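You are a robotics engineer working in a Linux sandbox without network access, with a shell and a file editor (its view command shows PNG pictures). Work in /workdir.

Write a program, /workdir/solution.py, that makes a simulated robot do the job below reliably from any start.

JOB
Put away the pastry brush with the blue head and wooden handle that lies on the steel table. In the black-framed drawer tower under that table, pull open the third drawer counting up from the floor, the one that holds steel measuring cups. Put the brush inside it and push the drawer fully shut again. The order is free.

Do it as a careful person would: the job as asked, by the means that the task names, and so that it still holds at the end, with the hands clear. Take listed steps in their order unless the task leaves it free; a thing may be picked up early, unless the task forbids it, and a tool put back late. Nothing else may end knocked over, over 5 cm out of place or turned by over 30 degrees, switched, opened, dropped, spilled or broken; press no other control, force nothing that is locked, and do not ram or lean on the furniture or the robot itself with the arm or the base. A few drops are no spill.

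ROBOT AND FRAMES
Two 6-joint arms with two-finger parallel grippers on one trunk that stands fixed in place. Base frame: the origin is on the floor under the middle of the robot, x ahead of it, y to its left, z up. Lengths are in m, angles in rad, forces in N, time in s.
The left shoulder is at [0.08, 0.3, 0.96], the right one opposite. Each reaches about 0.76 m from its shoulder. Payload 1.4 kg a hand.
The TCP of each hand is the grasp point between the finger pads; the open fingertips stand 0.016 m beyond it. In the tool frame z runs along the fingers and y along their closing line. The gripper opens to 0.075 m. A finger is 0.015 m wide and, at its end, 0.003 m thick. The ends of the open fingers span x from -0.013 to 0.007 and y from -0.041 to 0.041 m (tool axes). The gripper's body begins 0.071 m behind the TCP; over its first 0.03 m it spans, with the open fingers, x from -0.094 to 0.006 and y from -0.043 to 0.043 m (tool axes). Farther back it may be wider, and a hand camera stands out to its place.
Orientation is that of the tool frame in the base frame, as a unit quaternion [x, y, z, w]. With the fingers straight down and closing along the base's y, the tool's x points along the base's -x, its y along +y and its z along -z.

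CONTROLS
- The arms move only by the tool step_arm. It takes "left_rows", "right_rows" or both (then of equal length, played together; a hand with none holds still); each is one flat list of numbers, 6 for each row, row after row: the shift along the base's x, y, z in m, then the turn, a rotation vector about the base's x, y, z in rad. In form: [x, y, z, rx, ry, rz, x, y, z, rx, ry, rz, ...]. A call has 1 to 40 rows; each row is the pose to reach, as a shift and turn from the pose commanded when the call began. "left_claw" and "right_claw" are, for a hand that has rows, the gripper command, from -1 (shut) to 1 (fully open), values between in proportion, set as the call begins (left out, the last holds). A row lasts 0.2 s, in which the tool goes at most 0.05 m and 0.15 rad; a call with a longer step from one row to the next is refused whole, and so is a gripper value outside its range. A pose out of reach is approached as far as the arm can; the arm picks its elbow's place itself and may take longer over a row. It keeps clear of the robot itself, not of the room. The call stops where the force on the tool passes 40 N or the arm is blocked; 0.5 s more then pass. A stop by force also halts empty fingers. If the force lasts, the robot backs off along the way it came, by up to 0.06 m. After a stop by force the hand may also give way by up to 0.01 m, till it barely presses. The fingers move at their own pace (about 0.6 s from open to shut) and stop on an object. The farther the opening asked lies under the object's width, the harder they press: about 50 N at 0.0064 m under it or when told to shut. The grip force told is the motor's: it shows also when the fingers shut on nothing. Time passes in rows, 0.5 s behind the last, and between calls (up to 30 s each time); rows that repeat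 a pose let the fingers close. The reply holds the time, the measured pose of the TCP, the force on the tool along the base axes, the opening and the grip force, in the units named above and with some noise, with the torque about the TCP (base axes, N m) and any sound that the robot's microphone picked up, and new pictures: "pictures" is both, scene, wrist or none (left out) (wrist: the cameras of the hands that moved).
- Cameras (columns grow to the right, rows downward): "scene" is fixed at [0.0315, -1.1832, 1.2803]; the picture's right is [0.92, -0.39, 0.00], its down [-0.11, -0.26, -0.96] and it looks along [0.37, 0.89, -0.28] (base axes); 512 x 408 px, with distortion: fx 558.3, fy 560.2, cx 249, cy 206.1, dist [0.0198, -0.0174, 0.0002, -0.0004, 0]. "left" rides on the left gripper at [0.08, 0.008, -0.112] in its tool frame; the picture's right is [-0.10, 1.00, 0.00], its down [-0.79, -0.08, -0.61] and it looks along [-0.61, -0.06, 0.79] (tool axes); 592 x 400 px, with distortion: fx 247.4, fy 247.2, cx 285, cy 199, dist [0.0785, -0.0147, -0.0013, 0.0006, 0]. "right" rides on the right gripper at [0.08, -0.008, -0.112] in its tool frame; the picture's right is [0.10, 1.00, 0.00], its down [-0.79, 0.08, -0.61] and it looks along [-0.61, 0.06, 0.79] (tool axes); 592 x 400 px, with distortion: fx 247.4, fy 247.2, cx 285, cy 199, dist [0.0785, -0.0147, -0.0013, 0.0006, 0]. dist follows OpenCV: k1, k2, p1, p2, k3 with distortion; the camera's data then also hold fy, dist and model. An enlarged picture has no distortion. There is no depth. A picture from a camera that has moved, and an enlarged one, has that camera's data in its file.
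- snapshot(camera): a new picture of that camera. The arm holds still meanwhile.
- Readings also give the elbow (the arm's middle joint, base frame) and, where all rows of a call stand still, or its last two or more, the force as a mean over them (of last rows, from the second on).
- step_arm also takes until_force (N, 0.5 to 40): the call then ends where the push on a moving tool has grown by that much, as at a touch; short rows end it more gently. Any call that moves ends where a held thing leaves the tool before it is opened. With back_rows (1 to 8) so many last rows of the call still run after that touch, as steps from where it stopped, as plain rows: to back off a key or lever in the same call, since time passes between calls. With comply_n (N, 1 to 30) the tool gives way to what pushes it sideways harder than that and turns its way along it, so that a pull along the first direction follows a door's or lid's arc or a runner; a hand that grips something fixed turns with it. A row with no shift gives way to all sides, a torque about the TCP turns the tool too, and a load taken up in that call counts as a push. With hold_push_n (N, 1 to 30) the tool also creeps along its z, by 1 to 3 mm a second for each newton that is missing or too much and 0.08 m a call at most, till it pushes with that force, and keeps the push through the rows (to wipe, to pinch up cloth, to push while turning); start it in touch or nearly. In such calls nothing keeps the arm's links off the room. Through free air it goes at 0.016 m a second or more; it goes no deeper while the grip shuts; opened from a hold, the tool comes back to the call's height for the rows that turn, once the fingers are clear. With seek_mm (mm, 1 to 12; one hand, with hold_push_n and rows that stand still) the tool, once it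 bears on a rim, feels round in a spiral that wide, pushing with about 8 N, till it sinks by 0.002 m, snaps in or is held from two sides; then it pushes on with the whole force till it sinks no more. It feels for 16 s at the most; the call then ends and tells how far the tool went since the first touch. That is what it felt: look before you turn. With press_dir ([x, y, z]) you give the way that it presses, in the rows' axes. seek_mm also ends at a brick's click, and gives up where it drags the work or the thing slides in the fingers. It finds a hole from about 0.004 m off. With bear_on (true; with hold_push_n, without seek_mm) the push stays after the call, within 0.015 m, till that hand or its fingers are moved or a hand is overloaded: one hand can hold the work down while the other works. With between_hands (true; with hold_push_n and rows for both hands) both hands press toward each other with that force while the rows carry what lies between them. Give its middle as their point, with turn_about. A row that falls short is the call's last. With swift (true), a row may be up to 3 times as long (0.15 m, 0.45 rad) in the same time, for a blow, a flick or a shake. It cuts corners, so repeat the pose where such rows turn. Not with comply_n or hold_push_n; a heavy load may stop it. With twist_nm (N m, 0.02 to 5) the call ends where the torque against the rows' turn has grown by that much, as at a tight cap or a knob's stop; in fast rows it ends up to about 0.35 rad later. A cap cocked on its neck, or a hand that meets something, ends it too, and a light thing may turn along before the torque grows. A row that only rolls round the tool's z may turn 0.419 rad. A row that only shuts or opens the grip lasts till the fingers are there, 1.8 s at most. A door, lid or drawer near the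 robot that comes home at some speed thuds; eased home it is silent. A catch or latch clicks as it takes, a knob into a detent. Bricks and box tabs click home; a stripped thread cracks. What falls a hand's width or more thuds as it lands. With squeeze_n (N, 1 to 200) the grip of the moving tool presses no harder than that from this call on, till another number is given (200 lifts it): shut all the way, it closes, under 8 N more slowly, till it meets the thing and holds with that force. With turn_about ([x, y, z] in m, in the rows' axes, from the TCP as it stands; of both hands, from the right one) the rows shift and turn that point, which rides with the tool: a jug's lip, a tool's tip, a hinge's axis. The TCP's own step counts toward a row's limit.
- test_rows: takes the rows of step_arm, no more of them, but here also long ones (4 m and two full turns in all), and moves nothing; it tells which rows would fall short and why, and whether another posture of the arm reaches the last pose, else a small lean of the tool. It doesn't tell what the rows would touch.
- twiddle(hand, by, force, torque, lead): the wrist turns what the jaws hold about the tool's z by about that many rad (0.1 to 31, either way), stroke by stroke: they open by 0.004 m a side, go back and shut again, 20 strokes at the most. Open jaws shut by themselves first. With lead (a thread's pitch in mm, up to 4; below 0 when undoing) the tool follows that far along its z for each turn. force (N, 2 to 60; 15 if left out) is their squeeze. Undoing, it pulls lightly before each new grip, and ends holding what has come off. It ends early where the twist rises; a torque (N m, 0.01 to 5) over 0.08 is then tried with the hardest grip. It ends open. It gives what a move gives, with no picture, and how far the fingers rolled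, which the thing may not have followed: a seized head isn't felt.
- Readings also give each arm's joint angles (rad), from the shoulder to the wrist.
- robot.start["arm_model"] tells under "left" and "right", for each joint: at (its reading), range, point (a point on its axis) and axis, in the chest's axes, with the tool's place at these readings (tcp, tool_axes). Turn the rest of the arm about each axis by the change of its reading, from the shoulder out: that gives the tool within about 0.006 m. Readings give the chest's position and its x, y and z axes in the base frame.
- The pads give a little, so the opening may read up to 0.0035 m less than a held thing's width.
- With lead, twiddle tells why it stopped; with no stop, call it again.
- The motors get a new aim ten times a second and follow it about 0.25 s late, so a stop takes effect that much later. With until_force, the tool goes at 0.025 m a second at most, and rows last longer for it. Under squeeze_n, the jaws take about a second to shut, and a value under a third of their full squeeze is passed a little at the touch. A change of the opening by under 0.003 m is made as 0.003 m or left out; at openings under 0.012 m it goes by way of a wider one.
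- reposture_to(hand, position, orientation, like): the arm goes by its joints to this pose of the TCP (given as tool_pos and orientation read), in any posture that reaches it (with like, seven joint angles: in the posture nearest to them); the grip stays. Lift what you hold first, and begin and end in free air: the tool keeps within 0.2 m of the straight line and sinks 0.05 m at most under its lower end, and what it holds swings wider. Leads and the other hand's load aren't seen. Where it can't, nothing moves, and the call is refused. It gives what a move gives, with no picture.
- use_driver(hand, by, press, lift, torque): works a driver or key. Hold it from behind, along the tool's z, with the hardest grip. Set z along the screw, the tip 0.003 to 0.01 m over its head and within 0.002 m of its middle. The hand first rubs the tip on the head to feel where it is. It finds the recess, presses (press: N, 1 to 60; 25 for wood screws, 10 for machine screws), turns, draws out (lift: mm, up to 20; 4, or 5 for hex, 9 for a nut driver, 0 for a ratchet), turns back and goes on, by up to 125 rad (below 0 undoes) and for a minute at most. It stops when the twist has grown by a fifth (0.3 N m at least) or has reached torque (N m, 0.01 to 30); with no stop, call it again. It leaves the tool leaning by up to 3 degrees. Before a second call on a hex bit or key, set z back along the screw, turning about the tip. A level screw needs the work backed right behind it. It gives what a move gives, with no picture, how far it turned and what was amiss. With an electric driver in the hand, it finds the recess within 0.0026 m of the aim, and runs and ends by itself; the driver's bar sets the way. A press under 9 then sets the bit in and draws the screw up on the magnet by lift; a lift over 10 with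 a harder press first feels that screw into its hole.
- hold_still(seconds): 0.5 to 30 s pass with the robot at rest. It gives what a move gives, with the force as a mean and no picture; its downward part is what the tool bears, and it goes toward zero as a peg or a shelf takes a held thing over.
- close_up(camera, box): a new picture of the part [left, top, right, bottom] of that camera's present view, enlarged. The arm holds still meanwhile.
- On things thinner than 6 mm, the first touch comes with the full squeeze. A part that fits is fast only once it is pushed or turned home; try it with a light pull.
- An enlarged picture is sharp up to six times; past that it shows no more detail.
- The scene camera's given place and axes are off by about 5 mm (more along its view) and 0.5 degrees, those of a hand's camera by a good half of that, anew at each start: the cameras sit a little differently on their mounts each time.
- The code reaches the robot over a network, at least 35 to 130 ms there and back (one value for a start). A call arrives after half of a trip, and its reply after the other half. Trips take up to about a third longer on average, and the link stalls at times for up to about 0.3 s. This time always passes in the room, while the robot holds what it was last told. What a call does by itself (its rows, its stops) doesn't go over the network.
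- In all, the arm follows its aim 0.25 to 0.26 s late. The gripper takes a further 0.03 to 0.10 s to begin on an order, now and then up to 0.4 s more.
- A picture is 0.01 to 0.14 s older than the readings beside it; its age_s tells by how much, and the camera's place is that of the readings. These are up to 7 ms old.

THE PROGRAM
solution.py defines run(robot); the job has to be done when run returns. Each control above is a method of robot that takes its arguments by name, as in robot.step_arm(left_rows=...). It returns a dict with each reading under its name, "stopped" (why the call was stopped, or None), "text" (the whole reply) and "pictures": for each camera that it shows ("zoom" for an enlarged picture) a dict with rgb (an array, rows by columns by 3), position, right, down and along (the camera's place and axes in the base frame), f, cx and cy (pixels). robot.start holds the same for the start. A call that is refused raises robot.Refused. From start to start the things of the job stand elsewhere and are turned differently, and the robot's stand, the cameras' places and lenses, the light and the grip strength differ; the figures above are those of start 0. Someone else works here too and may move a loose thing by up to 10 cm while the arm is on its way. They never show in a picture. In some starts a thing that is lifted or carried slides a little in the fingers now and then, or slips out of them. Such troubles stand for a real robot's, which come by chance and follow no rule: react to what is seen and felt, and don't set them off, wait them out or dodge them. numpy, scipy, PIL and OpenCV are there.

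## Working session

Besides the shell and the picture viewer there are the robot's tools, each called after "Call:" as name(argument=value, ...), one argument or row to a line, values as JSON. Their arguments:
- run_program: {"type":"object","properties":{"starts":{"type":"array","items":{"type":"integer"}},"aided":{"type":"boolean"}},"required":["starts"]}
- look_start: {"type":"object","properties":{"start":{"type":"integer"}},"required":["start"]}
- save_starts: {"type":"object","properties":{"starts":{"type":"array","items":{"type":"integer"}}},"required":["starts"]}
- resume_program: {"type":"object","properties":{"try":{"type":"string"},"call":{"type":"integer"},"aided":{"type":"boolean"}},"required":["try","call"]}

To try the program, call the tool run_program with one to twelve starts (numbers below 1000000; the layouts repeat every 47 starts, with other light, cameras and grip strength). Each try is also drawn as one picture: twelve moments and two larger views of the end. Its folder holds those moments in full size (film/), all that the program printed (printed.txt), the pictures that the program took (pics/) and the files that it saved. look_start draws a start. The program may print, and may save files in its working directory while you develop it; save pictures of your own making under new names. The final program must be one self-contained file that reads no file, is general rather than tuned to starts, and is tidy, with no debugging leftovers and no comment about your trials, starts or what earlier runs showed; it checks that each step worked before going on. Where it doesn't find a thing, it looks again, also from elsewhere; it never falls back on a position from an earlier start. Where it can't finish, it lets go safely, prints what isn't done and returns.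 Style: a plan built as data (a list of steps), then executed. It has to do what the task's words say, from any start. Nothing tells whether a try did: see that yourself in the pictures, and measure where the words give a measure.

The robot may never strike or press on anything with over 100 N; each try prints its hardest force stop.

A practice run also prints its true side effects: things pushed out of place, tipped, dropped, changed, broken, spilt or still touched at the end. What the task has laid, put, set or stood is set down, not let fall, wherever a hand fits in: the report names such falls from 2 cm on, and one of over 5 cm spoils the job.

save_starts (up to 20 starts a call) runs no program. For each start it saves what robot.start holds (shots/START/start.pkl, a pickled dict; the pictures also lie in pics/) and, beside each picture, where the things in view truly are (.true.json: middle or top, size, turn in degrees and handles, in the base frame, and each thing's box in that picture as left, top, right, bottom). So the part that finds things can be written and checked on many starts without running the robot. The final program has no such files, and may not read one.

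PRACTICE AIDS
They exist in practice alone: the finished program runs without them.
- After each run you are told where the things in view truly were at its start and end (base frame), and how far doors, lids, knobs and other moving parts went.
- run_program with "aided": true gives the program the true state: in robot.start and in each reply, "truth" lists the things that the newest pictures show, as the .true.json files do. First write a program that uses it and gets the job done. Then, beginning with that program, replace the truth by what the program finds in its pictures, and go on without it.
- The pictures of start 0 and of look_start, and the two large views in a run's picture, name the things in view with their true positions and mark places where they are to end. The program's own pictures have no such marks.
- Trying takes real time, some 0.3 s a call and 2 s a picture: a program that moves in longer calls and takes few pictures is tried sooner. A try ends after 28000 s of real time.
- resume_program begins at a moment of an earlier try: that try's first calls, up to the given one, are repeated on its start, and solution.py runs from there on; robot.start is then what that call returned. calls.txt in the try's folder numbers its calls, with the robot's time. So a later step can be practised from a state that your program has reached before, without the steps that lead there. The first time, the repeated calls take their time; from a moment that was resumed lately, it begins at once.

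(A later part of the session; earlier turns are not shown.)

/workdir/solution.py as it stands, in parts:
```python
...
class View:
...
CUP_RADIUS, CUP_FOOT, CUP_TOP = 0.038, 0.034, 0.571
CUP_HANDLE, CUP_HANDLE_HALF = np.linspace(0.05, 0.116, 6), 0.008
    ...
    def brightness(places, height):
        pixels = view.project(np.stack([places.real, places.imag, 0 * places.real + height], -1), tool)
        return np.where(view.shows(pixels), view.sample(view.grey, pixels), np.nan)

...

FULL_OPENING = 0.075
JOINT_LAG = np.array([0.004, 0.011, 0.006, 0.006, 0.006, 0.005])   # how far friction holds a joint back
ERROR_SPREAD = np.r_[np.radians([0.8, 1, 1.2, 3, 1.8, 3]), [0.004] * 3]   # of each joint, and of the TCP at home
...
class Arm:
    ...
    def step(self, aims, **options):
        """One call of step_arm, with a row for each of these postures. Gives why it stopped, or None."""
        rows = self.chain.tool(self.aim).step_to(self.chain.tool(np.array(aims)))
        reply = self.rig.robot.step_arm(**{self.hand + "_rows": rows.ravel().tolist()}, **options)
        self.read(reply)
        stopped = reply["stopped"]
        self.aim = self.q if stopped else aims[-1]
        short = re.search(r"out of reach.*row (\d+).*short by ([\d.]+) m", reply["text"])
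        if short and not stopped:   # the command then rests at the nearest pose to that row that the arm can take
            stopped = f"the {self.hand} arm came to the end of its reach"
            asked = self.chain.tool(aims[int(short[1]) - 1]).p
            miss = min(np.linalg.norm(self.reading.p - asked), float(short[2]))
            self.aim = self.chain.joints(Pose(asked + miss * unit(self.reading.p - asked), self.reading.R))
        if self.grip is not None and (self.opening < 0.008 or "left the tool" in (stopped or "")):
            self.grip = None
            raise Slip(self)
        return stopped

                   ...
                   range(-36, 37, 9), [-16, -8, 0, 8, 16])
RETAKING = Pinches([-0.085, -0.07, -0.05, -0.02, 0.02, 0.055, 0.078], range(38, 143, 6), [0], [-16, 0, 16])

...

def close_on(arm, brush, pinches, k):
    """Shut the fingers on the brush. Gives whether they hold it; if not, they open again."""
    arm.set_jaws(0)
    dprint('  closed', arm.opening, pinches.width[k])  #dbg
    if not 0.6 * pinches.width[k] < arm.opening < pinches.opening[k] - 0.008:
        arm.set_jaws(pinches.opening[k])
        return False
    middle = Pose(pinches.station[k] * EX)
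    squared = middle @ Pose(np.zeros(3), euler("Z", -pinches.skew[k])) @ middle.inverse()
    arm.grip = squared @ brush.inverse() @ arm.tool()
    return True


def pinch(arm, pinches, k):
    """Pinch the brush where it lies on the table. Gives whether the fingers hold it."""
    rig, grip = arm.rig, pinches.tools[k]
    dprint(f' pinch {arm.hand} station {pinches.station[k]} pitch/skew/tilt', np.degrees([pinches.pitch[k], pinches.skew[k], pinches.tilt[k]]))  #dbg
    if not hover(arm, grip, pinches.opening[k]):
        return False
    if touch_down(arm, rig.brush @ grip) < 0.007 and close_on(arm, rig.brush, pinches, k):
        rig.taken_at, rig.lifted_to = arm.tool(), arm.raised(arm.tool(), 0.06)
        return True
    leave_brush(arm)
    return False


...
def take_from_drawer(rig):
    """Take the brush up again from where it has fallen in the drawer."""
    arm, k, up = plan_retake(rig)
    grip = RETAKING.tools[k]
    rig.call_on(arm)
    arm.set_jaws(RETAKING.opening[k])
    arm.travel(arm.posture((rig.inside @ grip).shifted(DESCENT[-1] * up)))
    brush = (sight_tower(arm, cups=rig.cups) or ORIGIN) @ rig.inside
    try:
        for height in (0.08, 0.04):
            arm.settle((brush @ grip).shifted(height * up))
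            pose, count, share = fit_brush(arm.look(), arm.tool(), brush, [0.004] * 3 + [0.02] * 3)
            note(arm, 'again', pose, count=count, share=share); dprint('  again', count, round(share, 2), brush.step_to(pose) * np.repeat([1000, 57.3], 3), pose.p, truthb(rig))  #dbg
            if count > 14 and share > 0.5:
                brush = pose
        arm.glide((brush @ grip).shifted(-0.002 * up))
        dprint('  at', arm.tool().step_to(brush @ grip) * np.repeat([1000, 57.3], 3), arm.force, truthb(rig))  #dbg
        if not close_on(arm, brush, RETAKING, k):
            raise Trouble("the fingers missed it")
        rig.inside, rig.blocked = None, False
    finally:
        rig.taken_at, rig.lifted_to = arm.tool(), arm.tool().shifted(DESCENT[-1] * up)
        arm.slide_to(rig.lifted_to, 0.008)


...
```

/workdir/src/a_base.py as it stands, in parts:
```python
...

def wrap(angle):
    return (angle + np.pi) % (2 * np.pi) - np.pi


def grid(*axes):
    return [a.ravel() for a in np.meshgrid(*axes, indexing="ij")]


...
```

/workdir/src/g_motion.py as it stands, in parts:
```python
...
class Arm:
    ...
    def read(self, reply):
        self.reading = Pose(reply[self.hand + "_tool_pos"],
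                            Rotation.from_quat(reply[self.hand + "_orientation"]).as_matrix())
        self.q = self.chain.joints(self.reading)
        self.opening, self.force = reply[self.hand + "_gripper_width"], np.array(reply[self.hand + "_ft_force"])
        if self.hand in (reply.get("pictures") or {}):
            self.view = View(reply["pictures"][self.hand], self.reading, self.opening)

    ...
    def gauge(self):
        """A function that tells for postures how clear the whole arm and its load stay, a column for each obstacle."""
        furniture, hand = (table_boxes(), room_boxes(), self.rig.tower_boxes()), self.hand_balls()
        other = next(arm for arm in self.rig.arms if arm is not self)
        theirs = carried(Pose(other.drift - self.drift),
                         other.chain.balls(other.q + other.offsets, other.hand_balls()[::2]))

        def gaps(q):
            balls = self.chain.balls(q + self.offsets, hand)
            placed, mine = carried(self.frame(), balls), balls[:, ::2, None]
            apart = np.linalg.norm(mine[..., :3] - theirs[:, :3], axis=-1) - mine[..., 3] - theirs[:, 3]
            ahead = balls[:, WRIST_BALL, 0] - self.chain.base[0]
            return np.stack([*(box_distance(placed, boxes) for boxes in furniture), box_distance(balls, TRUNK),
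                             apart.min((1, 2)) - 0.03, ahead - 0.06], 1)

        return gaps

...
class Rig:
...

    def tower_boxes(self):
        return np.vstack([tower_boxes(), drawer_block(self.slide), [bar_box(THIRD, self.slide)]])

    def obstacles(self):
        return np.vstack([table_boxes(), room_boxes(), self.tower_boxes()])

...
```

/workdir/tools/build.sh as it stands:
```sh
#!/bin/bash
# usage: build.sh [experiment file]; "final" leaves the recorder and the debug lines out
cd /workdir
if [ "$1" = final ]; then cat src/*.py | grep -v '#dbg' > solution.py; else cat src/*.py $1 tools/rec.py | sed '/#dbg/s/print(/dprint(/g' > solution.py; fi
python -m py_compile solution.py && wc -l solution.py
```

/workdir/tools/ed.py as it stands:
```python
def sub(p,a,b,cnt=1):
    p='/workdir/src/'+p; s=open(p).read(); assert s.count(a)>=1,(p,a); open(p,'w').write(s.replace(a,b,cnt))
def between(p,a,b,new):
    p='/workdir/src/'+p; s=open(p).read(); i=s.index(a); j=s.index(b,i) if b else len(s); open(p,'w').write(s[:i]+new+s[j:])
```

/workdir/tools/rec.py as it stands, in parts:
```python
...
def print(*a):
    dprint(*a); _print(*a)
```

```bash
cd /workdir; for s in 190 210 214; do echo "#### $s"; sed -n '/^route/,$p' runs/033_start$s/dbg.txt | grep -v '^  sight\|^stroke\|^  feel\|^cups\|^{\|^== \|^  again\|^Could not conf' | sed 's/^route.* drop/drop/' | cut -c1-170 | head -24; done; cat tools/t_retake.py tools/fallen.py | head -80
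```

```text
#### 190
drop [-0.1352 -0.0112  0.6517]
Could not lay the brush in the drawer: the brush slipped out of the fingers.
  locate 3 8.2 [0.32 0.33 0.37] [ 0.1264 -0.0066  0.5167] [ 1.0677 -0.2419  0.    ]
  inside (array([-0.1351, -0.0066,  0.5167]), np.float64(1.0676807485550612)) ('true', array([-0.1382, -0.0107,  0.524 ]), 1, 0)
 retake 0.006233115093513415 18 ('left', np.float64(-0.07), array([62., 16.]))
  at [-3.1519  2.9999  1.6735  0.0957  0.164  -0.0255] [-3.7  4.5  5.3] ('true', array([-0.1378, -0.0101,  0.524 ]), 1, 0)
  closed 0.0 0.016963636363636365
Could not pick up the brush: the fingers missed it.
  locate 3 7.1 [0.31 0.33 0.35] [ 0.1304 -0.0052  0.5148] [1.0237 0.0282 0.    ]
  inside (array([-0.1297, -0.0052,  0.5148]), np.float64(1.0237176199755296)) ('true', array([-0.1355, -0.0087,  0.524 ]), 2, 0)
 retake 0.007516797805271782 16 ('left', np.float64(-0.07), array([62., 16.]))
  at [-3.6345  0.7109  0.3648 -0.1991  0.1835  0.066 ] [-4.7  4.2  4.8] ('true', array([-0.1353, -0.0083,  0.524 ]), 2, 0)
  closed 0.0 0.016963636363636365
Could not pick up the brush: the fingers missed it.
  locate 4 9.2 [0.31 0.32 0.36 0.36] [ 0.131  -0.0032  0.5153] [ 0.3895  0.2564 -0.    ]
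  inside (array([-0.1289, -0.0032,  0.5153]), np.float64(0.389517704567765)) ('true', array([-0.1345, -0.0061,  0.524 ]), 0, 0)
 retake 0.008220129600460004 13 ('left', np.float64(-0.07), array([62., 16.]))
  at [-2.3168  3.839  -7.1632 -0.6262 -0.3106  0.0531] [-5.1  4.1  7.8] ('true', array([-0.1335, -0.0059,  0.524 ]), 0, 0)
  closed 0.0 0.016963636363636365
Could not pick up the brush: the fingers missed it.
  locate 3 12.3 [0.29 0.36 0.37] [0.1332 0.0064 0.5192] [-2.0311 -0.6096  0.    ]
  inside (array([-0.1279,  0.0064,  0.5192]), np.float64(-2.0310607600390695)) ('true', array([-0.1289,  0.005 ,  0.524 ]), -2, 0)
 retake 0.004331528769120657 8 ('left', np.float64(-0.085), array([74., 16.]))
  at [-3.1137  1.4807  3.7666  0.2214  0.2835 -0.1137] [-0.9  0.2  1.6] ('true', array([-0.129 ,  0.0052,  0.524 ]), -2, 0)
#### 210
drop [-0.2139 -0.0646  0.7486]
Could not lay the brush in the drawer: the brush slipped out of the fingers.
  locate 4 27.5 [0.16 0.34 0.36 0.37] [ 0.0471 -0.0469  0.5869] [23.8067 28.3754  0.    ]
  inside (array([-0.2133, -0.0469,  0.5869]), np.float64(23.80666772182182)) ('true', array([-0.2117, -0.0442,  0.59  ]), 22, 82)
 retake 0.010662613167296798 32 ('right', np.float64(-0.085), array([50.,  0.]))
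  at [-0.7009 -1.1529  2.2643 -0.4323  0.2052 -0.0304] [-3.6 -3.   1.9] ('true', array([-0.2102, -0.0441,  0.59  ]), 22, 82)
  closed 0.0068 0.01718181818181818
Could not pick up the brush: the fingers missed it.
  locate 4 24.6 [0.21 0.26 0.3  0.37] [ 0.05   -0.0409  0.5854] [25.1235 29.1281  0.    ]
  inside (array([-0.2103, -0.0409,  0.5854]), np.float64(25.12350966388715)) ('true', array([-0.2076, -0.0401,  0.589 ]), 22, 90)
 retake 0.01079012317456172 32 ('left', np.float64(-0.085), array([50.,  0.]))
  at [-0.4552 -0.0226  0.8017 -0.0056 -0.1547  0.0281] [-3.9  2.2  4.6] ('true', array([-0.2069, -0.0403,  0.589 ]), 22, 90)
  closed 0.0077 0.01718181818181818
Could not pick up the brush: the fingers missed it.
  locate 4 16.0 [0.13 0.15 0.3  0.38] [ 0.0626 -0.0484  0.5848] [22.1809 28.0831 -0.    ]
  inside (array([-0.2057, -0.0484,  0.5848]), np.float64(22.180865115766395)) ('true', array([-0.2043, -0.0474,  0.589 ]), 20, 90)
 retake 0.0113976359687686 32 ('left', np.float64(-0.085), array([56.,  0.]))
  at [-0.8632 -0.088  -3.2471  0.0155 -0.0726  0.2408] [-5.2  3.5  5.7] ('true', array([-0.2038, -0.0475,  0.589 ]), 20, 90)
  closed 0.0077 0.01718181818181818
Could not pick up the brush: the fingers missed it.
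  locate 4 11.7 [0.12 0.18 0.27 0.39] [ 0.0596 -0.0447  0.5859] [24.1702 28.5303 -0.    ]
  inside (array([-0.2081, -0.0447,  0.5859]), np.float64(24.17022744742819)) ('true', array([-0.2033, -0.0446,  0.589 ]), 22, 90)
 retake 0.01191134940723151 32 ('left', np.float64(-0.085), array([50.,  0.]))
  at [-0.9609  0.9777  2.0868  0.0191  0.0136 -0.1114] [-3.5  2.6  2.8] ('true', array([-0.2029, -0.0447,  0.589 ]), 22, 90)
#### 214
drop [-0.1894  0.0686  0.9893]
Could not lay the brush in the drawer: the brush slipped out of the fingers.
  locate 4 3.6 [0.   0.   0.08 0.13] [ 0.1749 -0.113   0.6789] [125.9326 -10.3519   0.    ]
  inside None ('true', array([-0.2523,  0.0612,  0.609 ]), 17, 122)
Could not pick up the brush: the brush is not to be seen on the table.
  locate 4 12.4 [0. 0. 0. 0.] [0.0012 0.059  0.6147] [13.7812 57.7145  0.    ]
  inside None ('true', array([-0.252 ,  0.0615,  0.609 ]), 17, 122)
Could not pick up the brush: the brush is not to be seen on the table.
  locate 4 1.3 [0.   0.04 0.1  0.1 ] [0.134  0.1275 0.7505] [-1.647  13.3676  0.    ]
  inside None ('true', array([-0.2512,  0.0617,  0.609 ]), 17, 122)
Could not pick up the brush: the brush is not to be seen on the table.
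  locate 4 1.4 [0.04 0.07 0.08 0.1 ] [0.1338 0.1319 0.7539] [-1.8593 10.785   0.    ]
  inside None ('true', array([-0.2505,  0.0619,  0.609 ]), 17, 122)
Could not pick up the brush: the brush is not to be seen on the table.
Could not push the drawer shut: it sticks 0.009 m out.
Not done: the brush is not in the drawer.
Not done: the drawer is not shut.
from fallen import *
for r,L,N,views,b,tw in cases():
    rig=Rig(Fake(L[0][2])); rig.tower=Pose(*N[-1]['tower']); rig.slide=N[-1]['slide']
    for a in rig.arms:
        n=[n for n in notes(r) if n['hand']==a.hand][-1]; a.offsets,a.drift=n['off'],n['drift']
    found=[find_cups(v,t,rig.slide) for v,t in views]
    print(r,[len(c) for c in found],N[0]['cups'][::7,:2].ravel(),[np.array(c)[:,0,:2].ravel() for c in found if len(c)>1][:1])
    rig.cups=np.vstack(next((c for c in found if len(c)>1),[N[0]['cups']])); rig.spots=drawer_spots(rig)
    rig.inside=locate_brush(views,rig.slide,rig.chance); t0=time.time()
    try: plan_retake(rig)
    except Trouble as e: print('  ',e)
from dev import *
def cases(prefix='032'):
    for r in sorted(glob.glob(f'/workdir/runs/{prefix}_*')):
        r=r.split('/')[-1]; L=load(r); N=[n for n in notes(r) if n['tag']=='fallen']
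        views=[(mkview(L[n['i']][2],n['hand']),Pose(*n['true_tool'])) for n in N]
        b=[t for n in N for t in L[n['i']][2]['truth'] if t['name']=='pastry brush' and not (abs(t['centre'][2]-0.656)<0.0011 and t['tilt']==0)]
        tw=true_tower(int(r.split('start')[1]))
        yield r,L,N,views,b[-1],tw
if __name__=='__main__':
    ims=[]
    for r,L,N,views,b,tw in cases():
        print(r,len(views),(tw.inverse()@Pose(b['centre'])).p,b['yaw'],b['tilt'],b['foot_top_z'],b['size'],[np.round((t@v.mount).p,2).tolist() for v,t in views])
        v,t=views[0]; ims.append(cv2.resize(v.rgb[:330,70:510,::-1],(400,300)))
    cv2.imwrite('/workdir/view/a.png',np.vstack([np.hstack(ims[k:k+4]) for k in (0,4,8)]))
```

```bash
cd /workdir; python - <<'E'
import glob,re,collections
st=collections.defaultdict(lambda:[0,0])
for f in sorted(glob.glob('runs/0[23]*/dbg.txt')):
    L=open(f).read().split('\n'); cur=None
    for l in L:
        m=re.match(r' pinch (\w+) station (\S+) pitch/skew/tilt \[\s*(\S+)\s+(\S+)\s+([^\]\s]+)',l)
        if m: cur=(float(m[2])>0,abs(round(float(m[5]))),abs(round(float(m[4])))>0)
        m=re.match(r'  closed (\S+) (\S+)',l)
        if l.startswith(' retake'): cur=None
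        if m and cur:
            st[cur][0]+=1; st[cur][1]+=float(m[1])>0.6*float(m[2]); cur=None
for k in sorted(st): print('head' if k[0] else 'handle','tilt',k[1],'skewed',k[2],'tries/held',st[k])
E
```

```text
handle tilt 0 skewed False tries/held [69, 67]
handle tilt 0 skewed True tries/held [6, 6]
head tilt 0 skewed False tries/held [59, 59]
head tilt 8 skewed False tries/held [1, 1]
```

```bash
cd /workdir; cat tools/ed.py; cat > tools/e1.py <<'E'
from ed import *
sub('i_grips','range(38, 143, 6), [0], [-16, 0, 16])','range(38, 143, 6), [0], [-8, 0, 8])')
sub('j_fetch','''def close_on(arm, brush, pinches, k):
    """Shut the fingers on the brush. Gives whether they hold it; if not, they open again."""
''','''def close_on(arm, brush, pinches, k, least):
    """Shut the fingers on the brush. Gives whether they stop on it at the least opening or more; else they reopen."""
''')
sub('j_fetch','if not 0.6 * pinches.width[k] < arm.opening','if not least < arm.opening')
sub('j_fetch','close_on(arm, rig.brush, pinches, k):','close_on(arm, rig.brush, pinches, k, 0.6 * pinches.width[k]):')
sub('j_fetch','close_on(arm, brush, RETAKING, k):','close_on(arm, brush, RETAKING, k, EMPTY_OPENING):   # it may lie on its side')
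sub('g_motion','FULL_OPENING = 0.075\n','FULL_OPENING, EMPTY_OPENING = 0.075, 0.005\n')
sub('g_motion','self.opening < 0.008 or','self.opening < EMPTY_OPENING or')
E
cd tools; python e1.py; cd ..; tools/build.sh final; awk 'length>120{print FILENAME": "FNR": "length": "$0}' solution.py; python -m pyflakes solution.py 2>&1 | head; python -m pycodestyle --max-line-length=120 solution.py 2>&1 | head -30; tools/build.sh
```

```text
def sub(p,a,b,cnt=1):
    p='/workdir/src/'+p; s=open(p).read(); assert s.count(a)>=1,(p,a); open(p,'w').write(s.replace(a,b,cnt))
def between(p,a,b,new):
    p='/workdir/src/'+p; s=open(p).read(); i=s.index(a); j=s.index(b,i) if b else len(s); open(p,'w').write(s[:i]+new+s[j:])
1769 solution.py
solution.py: 332: 124:     """Of many tool poses scattered widely round a guess, those that best lay the fronts on white and the frame on black."""
solution.py: 553: 121:         left, on, right = (brightness(cup + ways * (CUP_HANDLE + 2j * k * CUP_HANDLE_HALF), CUP_TOP) for k in (1, 0, -1))
solution.py: 1749: 121:         print("Not done: the brush", "is not in the drawer." if rig.inside is None else "lies in the drawer as it fell.")
python3.13: No module named pyflakes
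python3.13: No module named pycodestyle
1835 solution.pyTraceback (most recent call last):
  File "/workdir/tools/e1.py", line 2, in <module>
    sub('i_grips','range(38, 143, 6), [0], [-16, 0, 16])','range(38, 143, 6), [0], [-8, 0, 8])')
    ~~~^^^^^^^^^^^^^^^^^^^^^^^^^^^^^^^^^^^^^^^^^^^^^^^^^^^^^^^^^^^^^^^^^^^^^^^^^^^^^^^^^^^^^^^^^
  File "/workdir/tools/ed.py", line 2, in sub
    p='/workdir/src/'+p; s=open(p).read(); assert s.count(a)>=1,(p,a); open(p,'w').write(s.replace(a,b,cnt))
                           ~~~~^^^
FileNotFoundError: [Errno 2] No such file or directory: '/workdir/src/i_grips'
```

```bash
cd /workdir; sed -i "s#p='/workdir/src/'+p;#p='/workdir/src/'+p.removesuffix('.py')+'.py';#" tools/ed.py; cat >> tools/e1.py <<'E'
sub('c_tower','"""Of many tool poses scattered widely round a guess, those that best lay the fronts on white and the frame on black."""',
 '"""Of many tool poses scattered round a guess, those that best lay the fronts on white and the frame on black."""')
sub('e_cups','''        left, on, right = (brightness(cup + ways * (CUP_HANDLE + 2j * k * CUP_HANDLE_HALF), CUP_TOP) for k in (1, 0, -1))
''','''        left, on, right = (brightness(cup + ways * (CUP_HANDLE + 2j * side * CUP_HANDLE_HALF), CUP_TOP)
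                           for side in (1, 0, -1))
''')
sub('l_plan','''        print("Not done: the brush", "is not in the drawer." if rig.inside is None else "lies in the drawer as it fell.")
''','''        state = "is not in the drawer" if rig.inside is None else "lies in the drawer as it fell"
        print(f"Not done: the brush {state}.")
''')
sub('l_plan','''# A step that fails leads back to after_trouble, till it has had its tries. Those with_brush end once it is set down.
''','''# A step that fails leads on to its after_trouble, till it has had its tries.
# The steps with_brush are passed over once the brush is set down in the drawer.
''')
E
cd tools; python e1.py; cd ..; tools/build.sh final; cat > tools/lint.py <<'E'
import ast,re,sys,collections
s=open('/workdir/solution.py').read(); t=ast.parse(s); L=s.split('\n')
for i,l in enumerate(L,1):
    if len(l)>120: print('long',i)
    if l!=l.rstrip(): print('trail',i)
# blank lines
for n in t.body:
    if isinstance(n,(ast.FunctionDef,ast.ClassDef)):
        i=n.lineno-2
        hdr=L[i-1].startswith('# ---') or L[i-2].startswith('# ---')
        if not hdr and not(L[i]=='' and L[i-1]=='' and L[i-2]!=''): print('before',n.lineno,n.name)
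        j=n.end_lineno
        if j<len(L)-1 and not(L[j]=='' and L[j+1]=='' and L[j+2]!=''): print('after',n.end_lineno,n.name)
for i,l in enumerate(L):
    if l.startswith('# ---') and not(L[i-1]=='' and L[i-2]=='' and L[i-3]!=''): print('header',i+1)
loads=collections.Counter(n.id for n in ast.walk(t) if isinstance(n,ast.Name) and isinstance(n.ctx,ast.Load))
attrs=collections.Counter(n.attr for n in ast.walk(t) if isinstance(n,ast.Attribute) and isinstance(n.ctx,ast.Load))
for n in ast.walk(t):
    if isinstance(n,(ast.FunctionDef,ast.ClassDef)) and not loads[n.name] and not attrs[n.name] and not n.name.startswith('__'): print('unused def',n.name)
    if isinstance(n,ast.Attribute) and isinstance(n.ctx,ast.Store) and not attrs[n.attr]: print('unused attr',n.attr)
    if isinstance(n,(ast.Import,ast.ImportFrom)):
        for a in n.names:
            if not loads[(a.asname or a.name)]: print('unused import',a.name)
for n in t.body:
    if isinstance(n,ast.Assign):
        for x in ast.walk(n):
            if isinstance(x,ast.Name) and isinstance(x.ctx,ast.Store) and not loads[x.id]: print('unused const',x.id)
for f in ast.walk(t):
    if isinstance(f,ast.FunctionDef):
        ld={x.id for x in ast.walk(f) if isinstance(x,ast.Name) and isinstance(x.ctx,ast.Load)}
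        for x in ast.walk(f):
            if isinstance(x,ast.Name) and isinstance(x.ctx,ast.Store) and x.id not in ld and x.id!='_': print('unused local',f.name,x.id)
            if isinstance(x,ast.arg) and x.arg not in ld and x.arg!='self': print('unused arg',f.name,x.arg)
import builtins
defined={n.id for n in ast.walk(t) if isinstance(n,ast.Name) and isinstance(n.ctx,ast.Store)}|{n.name for n in ast.walk(t) if isinstance(n,(ast.FunctionDef,ast.ClassDef,ast.ExceptHandler))}|{n.arg for n in ast.walk(t) if isinstance(n,ast.arg)}|{(a.asname or a.name) for n in ast.walk(t) if isinstance(n,(ast.Import,ast.ImportFrom)) for a in n.names}|set(dir(builtins))
print('undefined',set(loads)-defined)
print([l for l in L if re.search(r'dbg|truth|note\(|\bstart \d|trial',l)])
E
python tools/lint.py; tools/build.sh
```

```text
1772 solution.py
after 524 locate_brush
after 565 cup_distance
after 711 drawer_walls
header 526
header 567
header 715
unused def wrap
unused def run
undefined set()
[]
1838 solution.py
```

```bash
cd /workdir; grep -n "wrap(" src/*.py tools/rec.py; grep -n "tower_boxes\|fixed_boxes" src/*.py tools/rec.py | cut -c1-170; cat > tools/e1.py <<'E'
from ed import *
between('a_base','def wrap(angle):','def grid(','')
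for f in ('e_cups','f_arm'):
    p='/workdir/src/'+f+'.py'; s=open(p).read(); open(p,'w').write('\n\n'+s.lstrip('\n'))
p='/workdir/src/g_motion.py'; s=open(p).read(); open(p,'w').write('\n\n'+s.lstrip('\n'))
p='/workdir/src/f_arm.py'; s=open(p).read(); open(p,'w').write(s.rstrip('\n')+'\n')
sub('g_motion','self.rig.tower_boxes())','self.rig.tower_with_drawer())')
sub('g_motion','def tower_boxes(self):','def tower_with_drawer(self):')
sub('g_motion','self.tower_boxes()','self.tower_with_drawer()')
E
cd tools; python e1.py; cd ..; tools/build.sh final; python tools/lint.py; tools/build.sh; grep -n "wrap" tools/*.py | head -5
```

```text
src/a_base.py:66:def wrap(angle):
src/f_arm.py:126:def tower_boxes():
src/f_arm.py:134:def fixed_boxes():
src/f_arm.py:135:    return np.vstack([table_boxes(), room_boxes(), tower_boxes()])
src/g_motion.py:130:        furniture, hand = (table_boxes(), room_boxes(), self.rig.tower_boxes()), self.hand_balls()
src/g_motion.py:307:    def tower_boxes(self):
src/g_motion.py:308:        return np.vstack([tower_boxes(), drawer_block(self.slide), [bar_box(THIRD, self.slide)]])
src/g_motion.py:311:        return np.vstack([table_boxes(), room_boxes(), self.tower_boxes()])
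src/h_drawer.py:52:                arm.body_gap(q, fixed_boxes()), box_distance(carried(tools, fingers), fixed_boxes()) + 0.012,
src/i_grips.py:50:    boxes = np.vstack([drawer_walls(rig.slide), tower_boxes()[:2]])
src/i_grips.py:64:    furniture = np.vstack([fixed_boxes(), drawer_walls(arm.rig.slide)])
1769 solution.py
unused def run
undefined set()
[]
1835 solution.py
tools/ba4.py:26:            if abs(wrap(t-0.15))>0.4 and not hidden_by(np.array([[-0.001,-0.153,0.51],[0.006,0.153,0.615]]),p[None],e)[0]: rows.append((*p,*np.cross(EZ,d),*-d,3))
tools/e1.py:2:between('a_base','def wrap(angle):','def grid(','')
tools/t_cal.py:42:            for h,i,q,p,yaw in top[:1]: t=pred(x,h,q)[0]; E.append(np.r_[(p-t.p)*1000*[1,SIDE[h],1],np.degrees(wrap(yaw-t.yaw))])
tools/t_reach.py:8:        d=(B.p-c.base)[:2]; r=np.linalg.norm(d); ang=np.degrees(wrap(B.yaw-np.arctan2(d[1],d[0])))
```

Call:
run_program(
  starts=[173,156,160,164,165,168,169,170,171,174,175,176],
  aided=true,
)

```text
start 173: the program ran to its end; ended at 265 s after 107 calls; force stops 1, the hardest at 40 N; side effects: none; picture: runs/034_start173/film.png
truly, at the start (base frame, m): third tower drawer middle [0.85, 0.086, 0.541], slid to 0.0 (shut 0.0, open 0.27); pastry brush middle [0.597, -0.053, 0.906], turned 120.0 degrees; small tray middle [0.68, 0.354, 0.912], turned -93.0 degrees; mug middle [0.74, 0.295, 0.948], turned -90.0 degrees; glass jar middle [0.7, -0.38, 0.58], turned -90.0 degrees
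truly, at the end (base frame, m): third tower drawer middle [0.85, 0.086, 0.541], slid to -0.0 (shut 0.0, open 0.27); small tray middle [0.68, 0.354, 0.912], turned -93.0 degrees; mug middle [0.74, 0.295, 0.948], turned -90.0 degrees
truly, parts that move: third tower drawer slides from 0 (shut) to 270 (open) mm: 0 at the start, 0 to 262.4 on the way, -0 at the end; top tower drawer slides from 0 (shut) to 270 (open) mm: 0 at the start, 0 to 0 on the way, 0 at the end; fourth tower drawer slides from 0 (shut) to 270 (open) mm: 0 at the start, 0 to 0 on the way, 0 at the end; second tower drawer slides from 0 (shut) to 270 (open) mm: 0 at the start, 0 to 0 on the way, 0 at the end
The brush is in the third drawer, and the drawer is shut.

start 156: the program ran to its end; ended at 250 s after 96 calls; force stops 0; side effects: none; picture: runs/034_start156/film.png
truly, at the start (base frame, m): third tower drawer middle [0.85, 0.036, 0.541], slid to 0.0 (shut 0.0, open 0.27); pastry brush middle [0.604, -0.163, 0.906], turned 75.0 degrees; small tray middle [0.774, 0.385, 0.912], turned -93.0 degrees
truly, at the end (base frame, m): third tower drawer middle [0.85, 0.036, 0.541], slid to -0.0 (shut 0.0, open 0.27)
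truly, parts that move: third tower drawer slides from 0 (shut) to 270 (open) mm: 0 at the start, 0 to 267.8 on the way, -0 at the end; top tower drawer slides from 0 (shut) to 270 (open) mm: 0 at the start, 0 to 0 on the way, 0 at the end; fourth tower drawer slides from 0 (shut) to 270 (open) mm: 0 at the start, 0 to 0 on the way, 0 at the end; second tower drawer slides from 0 (shut) to 270 (open) mm: 0 at the start, 0 to 0 on the way, 0 at the end
The brush is in the third drawer, and the drawer is shut.

start 160: the program ran to its end; ended at 231 s after 94 calls; force stops 0; side effects: none; picture: runs/034_start160/film.png
truly, at the start (base frame, m): third tower drawer middle [0.85, 0.086, 0.541], slid to 0.0 (shut 0.0, open 0.27); pastry brush middle [0.626, 0.018, 0.906], turned 173.0 degrees; glass jar middle [0.7, -0.38, 0.58], turned -90.0 degrees
truly, at the end (base frame, m): third tower drawer middle [0.85, 0.086, 0.541], slid to -0.0 (shut 0.0, open 0.27)
truly, parts that move: third tower drawer slides from 0 (shut) to 270 (open) mm: 0 at the start, 0 to 266.6 on the way, -0 at the end; top tower drawer slides from 0 (shut) to 270 (open) mm: 0 at the start, 0 to 0 on the way, 0 at the end; fourth tower drawer slides from 0 (shut) to 270 (open) mm: 0 at the start, 0 to 0 on the way, 0 at the end; second tower drawer slides from 0 (shut) to 270 (open) mm: 0 at the start, 0 to 0 on the way, 0 at the end
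The brush is in the third drawer, and the drawer is shut.

start 164: the program ran to its end; ended at 230 s after 89 calls; force stops 0; side effects: none; picture: runs/034_start164/film.png
truly, at the start (base frame, m): third tower drawer middle [0.8, 0.086, 0.541], slid to 0.0 (shut 0.0, open 0.27); pastry brush middle [0.619, -0.036, 0.906], turned 40.0 degrees; small tray middle [0.693, 0.435, 0.912], turned -93.0 degrees; mug middle [0.753, 0.376, 0.948], turned -90.0 degrees; glass jar middle [0.65, -0.38, 0.58], turned -90.0 degrees
truly, at the end (base frame, m): third tower drawer middle [0.8, 0.086, 0.541], slid to -0.0 (shut 0.0, open 0.27); small tray middle [0.693, 0.435, 0.912], turned -93.0 degrees; mug middle [0.753, 0.376, 0.948], turned -90.0 degrees
truly, parts that move: third tower drawer slides from 0 (shut) to 270 (open) mm: 0 at the start, 0 to 264.8 on the way, -0 at the end; top tower drawer slides from 0 (shut) to 270 (open) mm: 0 at the start, 0 to 0 on the way, 0 at the end; fourth tower drawer slides from 0 (shut) to 270 (open) mm: 0 at the start, 0 to 0 on the way, 0 at the end; second tower drawer slides from 0 (shut) to 270 (open) mm: 0 at the start, 0 to 0 on the way, 0 at the end
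The brush is in the third drawer, and the drawer is shut.

start 165: the program ran to its end; ended at 331 s after 114 calls; force stops 0; side effects: none; picture: runs/034_start165/film.png
truly, at the start (base frame, m): third tower drawer middle [0.8, 0.036, 0.541], slid to 0.0 (shut 0.0, open 0.27); pastry brush middle [0.571, -0.082, 0.906], turned 32.0 degrees; small tray middle [0.758, 0.385, 0.912], turned -93.0 degrees; glass jar middle [0.65, -0.43, 0.58], turned -90.0 degrees; mug middle [0.818, 0.326, 0.948], turned -90.0 degrees
truly, at the end (base frame, m): third tower drawer middle [0.8, 0.036, 0.541], slid to -0.0 (shut 0.0, open 0.27); small tray middle [0.758, 0.385, 0.912], turned -93.0 degrees
truly, parts that move: third tower drawer slides from 0 (shut) to 270 (open) mm: 0 at the start, 0 to 264.8 on the way, -0 at the end; top tower drawer slides from 0 (shut) to 270 (open) mm: 0 at the start, 0 to 0 on the way, 0 at the end; fourth tower drawer slides from 0 (shut) to 270 (open) mm: 0 at the start, 0 to 0 on the way, 0 at the end; second tower drawer slides from 0 (shut) to 270 (open) mm: 0 at the start, 0 to 0 on the way, 0 at the end
Could not lay the brush in the drawer: the brush slipped out of the fingers.
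Could not confirm that the brush is laid in the drawer: it is not to be seen there.
The brush is in the third drawer, and the drawer is shut.

start 168: the program ran to its end; ended at 288 s after 120 calls; force stops 0; side effects: none; picture: runs/034_start168/film.png
truly, at the start (base frame, m): third tower drawer middle [0.8, -0.014, 0.541], slid to 0.0 (shut 0.0, open 0.27); pastry brush middle [0.667, -0.079, 0.906], turned 120.0 degrees; small tray middle [0.683, 0.335, 0.912], turned -93.0 degrees; mug middle [0.743, 0.276, 0.948], turned -90.0 degrees; glass jar middle [0.65, -0.48, 0.58], turned -90.0 degrees
truly, at the end (base frame, m): third tower drawer middle [0.8, -0.014, 0.541], slid to -0.0 (shut 0.0, open 0.27); pastry brush middle [0.773, -0.027, 0.524], turned -179.0 degrees; small tray middle [0.683, 0.335, 0.912], turned -93.0 degrees; mug middle [0.743, 0.276, 0.948], turned -90.0 degrees
truly, parts that move: third tower drawer slides from 0 (shut) to 270 (open) mm: 0 at the start, 0 to 267.2 on the way, -0 at the end; fourth tower drawer slides from 0 (shut) to 270 (open) mm: 0 at the start, 0 to 0 on the way, 0 at the end; top tower drawer slides from 0 (shut) to 270 (open) mm: 0 at the start, 0 to 0 on the way, 0 at the end; second tower drawer slides from 0 (shut) to 270 (open) mm: 0 at the start, 0 to 0 on the way, 0 at the end
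The brush is in the third drawer, and the drawer is shut.

start 169: the program ran to its end; ended at 260 s after 99 calls; force stops 0; side effects: none; picture: runs/034_start169/film.png
truly, at the start (base frame, m): third tower drawer middle [0.8, 0.086, 0.541], slid to 0.0 (shut 0.0, open 0.27); pastry brush middle [0.617, 0.004, 0.906], turned 4.0 degrees; small tray middle [0.773, 0.435, 0.912], turned -93.0 degrees; glass jar middle [0.65, -0.38, 0.58], turned -90.0 degrees; mug middle [0.833, 0.376, 0.948], turned -90.0 degrees
truly, at the end (base frame, m): third tower drawer middle [0.8, 0.086, 0.541], slid to -0.0 (shut 0.0, open 0.27)
truly, parts that move: third tower drawer slides from 0 (shut) to 270 (open) mm: 0 at the start, 0 to 265 on the way, -0 at the end; fourth tower drawer slides from 0 (shut) to 270 (open) mm: 0 at the start, 0 to 0 on the way, 0 at the end; top tower drawer slides from 0 (shut) to 270 (open) mm: 0 at the start, 0 to 0 on the way, 0 at the end; second tower drawer slides from 0 (shut) to 270 (open) mm: 0 at the start, 0 to 0 on the way, 0 at the end
The brush slipped out of the fingers; looking for it again.
The brush is in the third drawer, and the drawer is shut.

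start 170: the program ran to its end; ended at 220 s after 85 calls; force stops 0; side effects: none; picture: runs/034_start170/film.png
truly, at the start (base frame, m): third tower drawer middle [0.8, -0.014, 0.541], slid to 0.0 (shut 0.0, open 0.27); pastry brush middle [0.719, -0.127, 0.906], turned -168.0 degrees; small tray middle [0.752, 0.335, 0.912], turned -93.0 degrees; mug middle [0.812, 0.276, 0.948], turned -90.0 degrees; glass jar middle [0.65, -0.48, 0.58], turned -90.0 degrees
truly, at the end (base frame, m): third tower drawer middle [0.8, -0.014, 0.541], slid to -0.0 (shut 0.0, open 0.27); pastry brush middle [0.766, -0.029, 0.524], turned -180.0 degrees; small tray middle [0.752, 0.335, 0.912], turned -93.0 degrees
truly, parts that move: third tower drawer slides from 0 (shut) to 270 (open) mm: 0 at the start, 0 to 266.4 on the way, -0 at the end; fourth tower drawer slides from 0 (shut) to 270 (open) mm: 0 at the start, 0 to 0 on the way, 0 at the end; top tower drawer slides from 0 (shut) to 270 (open) mm: 0 at the start, 0 to 0 on the way, 0 at the end; second tower drawer slides from 0 (shut) to 270 (open) mm: 0 at the start, 0 to 0 on the way, 0 at the end
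The brush is in the third drawer, and the drawer is shut.

start 171: the program ran to its end; ended at 304 s after 121 calls; force stops 0; side effects: none; picture: runs/034_start171/film.png
truly, at the start (base frame, m): third tower drawer middle [0.85, 0.086, 0.541], slid to 0.0 (shut 0.0, open 0.27); pastry brush middle [0.649, -0.008, 0.906], turned -82.0 degrees; small tray middle [0.786, 0.435, 0.912], turned -93.0 degrees; glass jar middle [0.7, -0.38, 0.58], turned -90.0 degrees
truly, at the end (base frame, m): third tower drawer middle [0.85, 0.086, 0.541], slid to -0.0 (shut 0.0, open 0.27)
truly, parts that move: third tower drawer slides from 0 (shut) to 270 (open) mm: 0 at the start, 0 to 266.6 on the way, -0 at the end; top tower drawer slides from 0 (shut) to 270 (open) mm: 0 at the start, 0 to 0 on the way, 0 at the end; fourth tower drawer slides from 0 (shut) to 270 (open) mm: 0 at the start, 0 to 0 on the way, 0 at the end; second tower drawer slides from 0 (shut) to 270 (open) mm: 0 at the start, 0 to 0 on the way, 0 at the end
The brush slipped out of the fingers; looking for it again.
The brush is in the third drawer, and the drawer is shut.

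start 174: the program ran to its end; ended at 309 s after 126 calls; force stops 0; side effects: none; picture: runs/034_start174/film.png
truly, at the start (base frame, m): third tower drawer middle [0.8, 0.086, 0.541], slid to 0.0 (shut 0.0, open 0.27); pastry brush middle [0.706, -0.143, 0.906], turned -69.0 degrees; small tray middle [0.713, 0.435, 0.912], turned -93.0 degrees; mug middle [0.773, 0.376, 0.948], turned -90.0 degrees; glass jar middle [0.65, -0.38, 0.58], turned -90.0 degrees
truly, at the end (base frame, m): third tower drawer middle [0.8, 0.086, 0.541], slid to -0.0 (shut 0.0, open 0.27); small tray middle [0.713, 0.435, 0.912], turned -93.0 degrees
truly, parts that move: third tower drawer slides from 0 (shut) to 270 (open) mm: 0 at the start, 0 to 265 on the way, -0 at the end; top tower drawer slides from 0 (shut) to 270 (open) mm: 0 at the start, 0 to 0 on the way, 0 at the end; fourth tower drawer slides from 0 (shut) to 270 (open) mm: 0 at the start, 0 to 0 on the way, 0 at the end; second tower drawer slides from 0 (shut) to 270 (open) mm: 0 at the start, 0 to 0 on the way, 0 at the end
The brush is in the third drawer, and the drawer is shut.

start 175: the program ran to its end; ended at 290 s after 122 calls; force stops 0; side effects: none; picture: runs/034_start175/film.png
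truly, at the start (base frame, m): third tower drawer middle [0.8, -0.014, 0.541], slid to 0.0 (shut 0.0, open 0.27); pastry brush middle [0.718, -0.111, 0.906], turned 130.0 degrees; small tray middle [0.719, 0.335, 0.912], turned -93.0 degrees; mug middle [0.779, 0.276, 0.948], turned -90.0 degrees; glass jar middle [0.65, -0.48, 0.58], turned -90.0 degrees
truly, at the end (base frame, m): third tower drawer middle [0.8, -0.014, 0.541], slid to -0.0 (shut 0.0, open 0.27); pastry brush middle [0.758, -0.028, 0.524], turned -176.0 degrees; small tray middle [0.719, 0.335, 0.912], turned -93.0 degrees
truly, parts that move: third tower drawer slides from 0 (shut) to 270 (open) mm: 0 at the start, 0 to 266 on the way, -0 at the end; fourth tower drawer slides from 0 (shut) to 270 (open) mm: 0 at the start, 0 to 0 on the way, 0 at the end; top tower drawer slides from 0 (shut) to 270 (open) mm: 0 at the start, 0 to 0 on the way, 0 at the end; second tower drawer slides from 0 (shut) to 270 (open) mm: 0 at the start, 0 to 0 on the way, 0 at the end
The brush is in the third drawer, and the drawer is shut.

start 176: the program ran to its end; ended at 352 s after 150 calls; force stops 0; side effects: none; picture: runs/034_start176/film.png
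truly, at the start (base frame, m): third tower drawer middle [0.9, 0.086, 0.541], slid to 0.0 (shut 0.0, open 0.27); pastry brush middle [0.8, -0.128, 0.906], turned -131.0 degrees
truly, at the end (base frame, m): third tower drawer middle [0.9, 0.086, 0.541], slid to -0.0 (shut 0.0, open 0.27)
truly, parts that move: third tower drawer slides from 0 (shut) to 270 (open) mm: 0 at the start, 0 to 270 on the way, -0 at the end; top tower drawer slides from 0 (shut) to 270 (open) mm: 0 at the start, 0 to 0 on the way, 0 at the end; fourth tower drawer slides from 0 (shut) to 270 (open) mm: 0 at the start, 0 to 0 on the way, 0 at the end; second tower drawer slides from 0 (shut) to 270 (open) mm: 0 at the start, 0 to 0 on the way, 0 at the end
The brush is in the third drawer, and the drawer is shut.
```

```bash
cd /workdir; cp -r src old/src_034; tools/build.sh final; python tools/lint.py; grep -n "print(" solution.py | cut -c1-140; grep -n "open(\|pickle\|import " solution.py; md5sum solution.py
```

```text
1769 solution.py
unused def run
undefined set()
[]
1567:            print("The brush slipped out of the fingers; looking for it again.")
1736:        print(f"Could not {name}: {trouble}.")
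1749:        print(f"Not done: the brush {state}.")
1751:        print("Not done: the drawer is not shut.")
1753:        print("Not done: the hands are not clear.")
1769:    print("The brush is in the third drawer, and the drawer is shut.")
10:import re
11:from collections import Counter, namedtuple
12:from itertools import combinations, product
14:import cv2
15:import numpy as np
16:from scipy.ndimage import map_coordinates
17:from scipy.optimize import least_squares
18:from scipy.spatial.transform import Rotation
eda1ca500af90f04bc2fb7733fa002f6  solution.py
```

Call:
run_program(
  starts=[177,191],
)

```text
start 177: the program ran to its end; ended at 223 s after 88 calls; force stops 0; side effects: none; picture: runs/035_start177/film.png
truly, at the start (base frame, m): third tower drawer middle [0.8, -0.014, 0.541], slid to 0.0 (shut 0.0, open 0.27); pastry brush middle [0.627, -0.034, 0.906], turned 64.0 degrees; small tray middle [0.766, 0.335, 0.912], turned -93.0 degrees; mug middle [0.826, 0.276, 0.948], turned -90.0 degrees; glass jar middle [0.65, -0.48, 0.58], turned -90.0 degrees
truly, at the end (base frame, m): third tower drawer middle [0.8, -0.014, 0.541], slid to -0.0 (shut 0.0, open 0.27); small tray middle [0.766, 0.335, 0.912], turned -93.0 degrees
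truly, parts that move: third tower drawer slides from 0 (shut) to 270 (open) mm: 0 at the start, 0 to 265.2 on the way, -0 at the end; top tower drawer slides from 0 (shut) to 270 (open) mm: 0 at the start, 0 to 0 on the way, 0 at the end; fourth tower drawer slides from 0 (shut) to 270 (open) mm: 0 at the start, 0 to 0 on the way, 0 at the end; second tower drawer slides from 0 (shut) to 270 (open) mm: 0 at the start, 0 to 0 on the way, 0 at the end
The brush is in the third drawer, and the drawer is shut.

start 191: the program ran to its end; ended at 292 s after 125 calls; force stops 0; side effects: none; picture: runs/035_start191/film.png
truly, at the start (base frame, m): third tower drawer middle [0.8, -0.114, 0.541], slid to 0.0 (shut 0.0, open 0.27); pastry brush middle [0.761, -0.156, 0.906], turned 149.0 degrees; small tray middle [0.829, 0.235, 0.912], turned -93.0 degrees
truly, at the end (base frame, m): third tower drawer middle [0.8, -0.114, 0.541], slid to -0.0 (shut 0.0, open 0.27); pastry brush middle [0.758, -0.128, 0.524], turned -177.0 degrees
truly, parts that move: third tower drawer slides from 0 (shut) to 270 (open) mm: 0 at the start, 0 to 270 on the way, -0 at the end; fourth tower drawer slides from 0 (shut) to 270 (open) mm: 0 at the start, 0 to 0 on the way, 0 at the end; top tower drawer slides from 0 (shut) to 270 (open) mm: 0 at the start, 0 to 0 on the way, 0 at the end; second tower drawer slides from 0 (shut) to 270 (open) mm: 0 at the start, 0 to 0 on the way, 0 at the end
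The brush is in the third drawer, and the drawer is shut.
```

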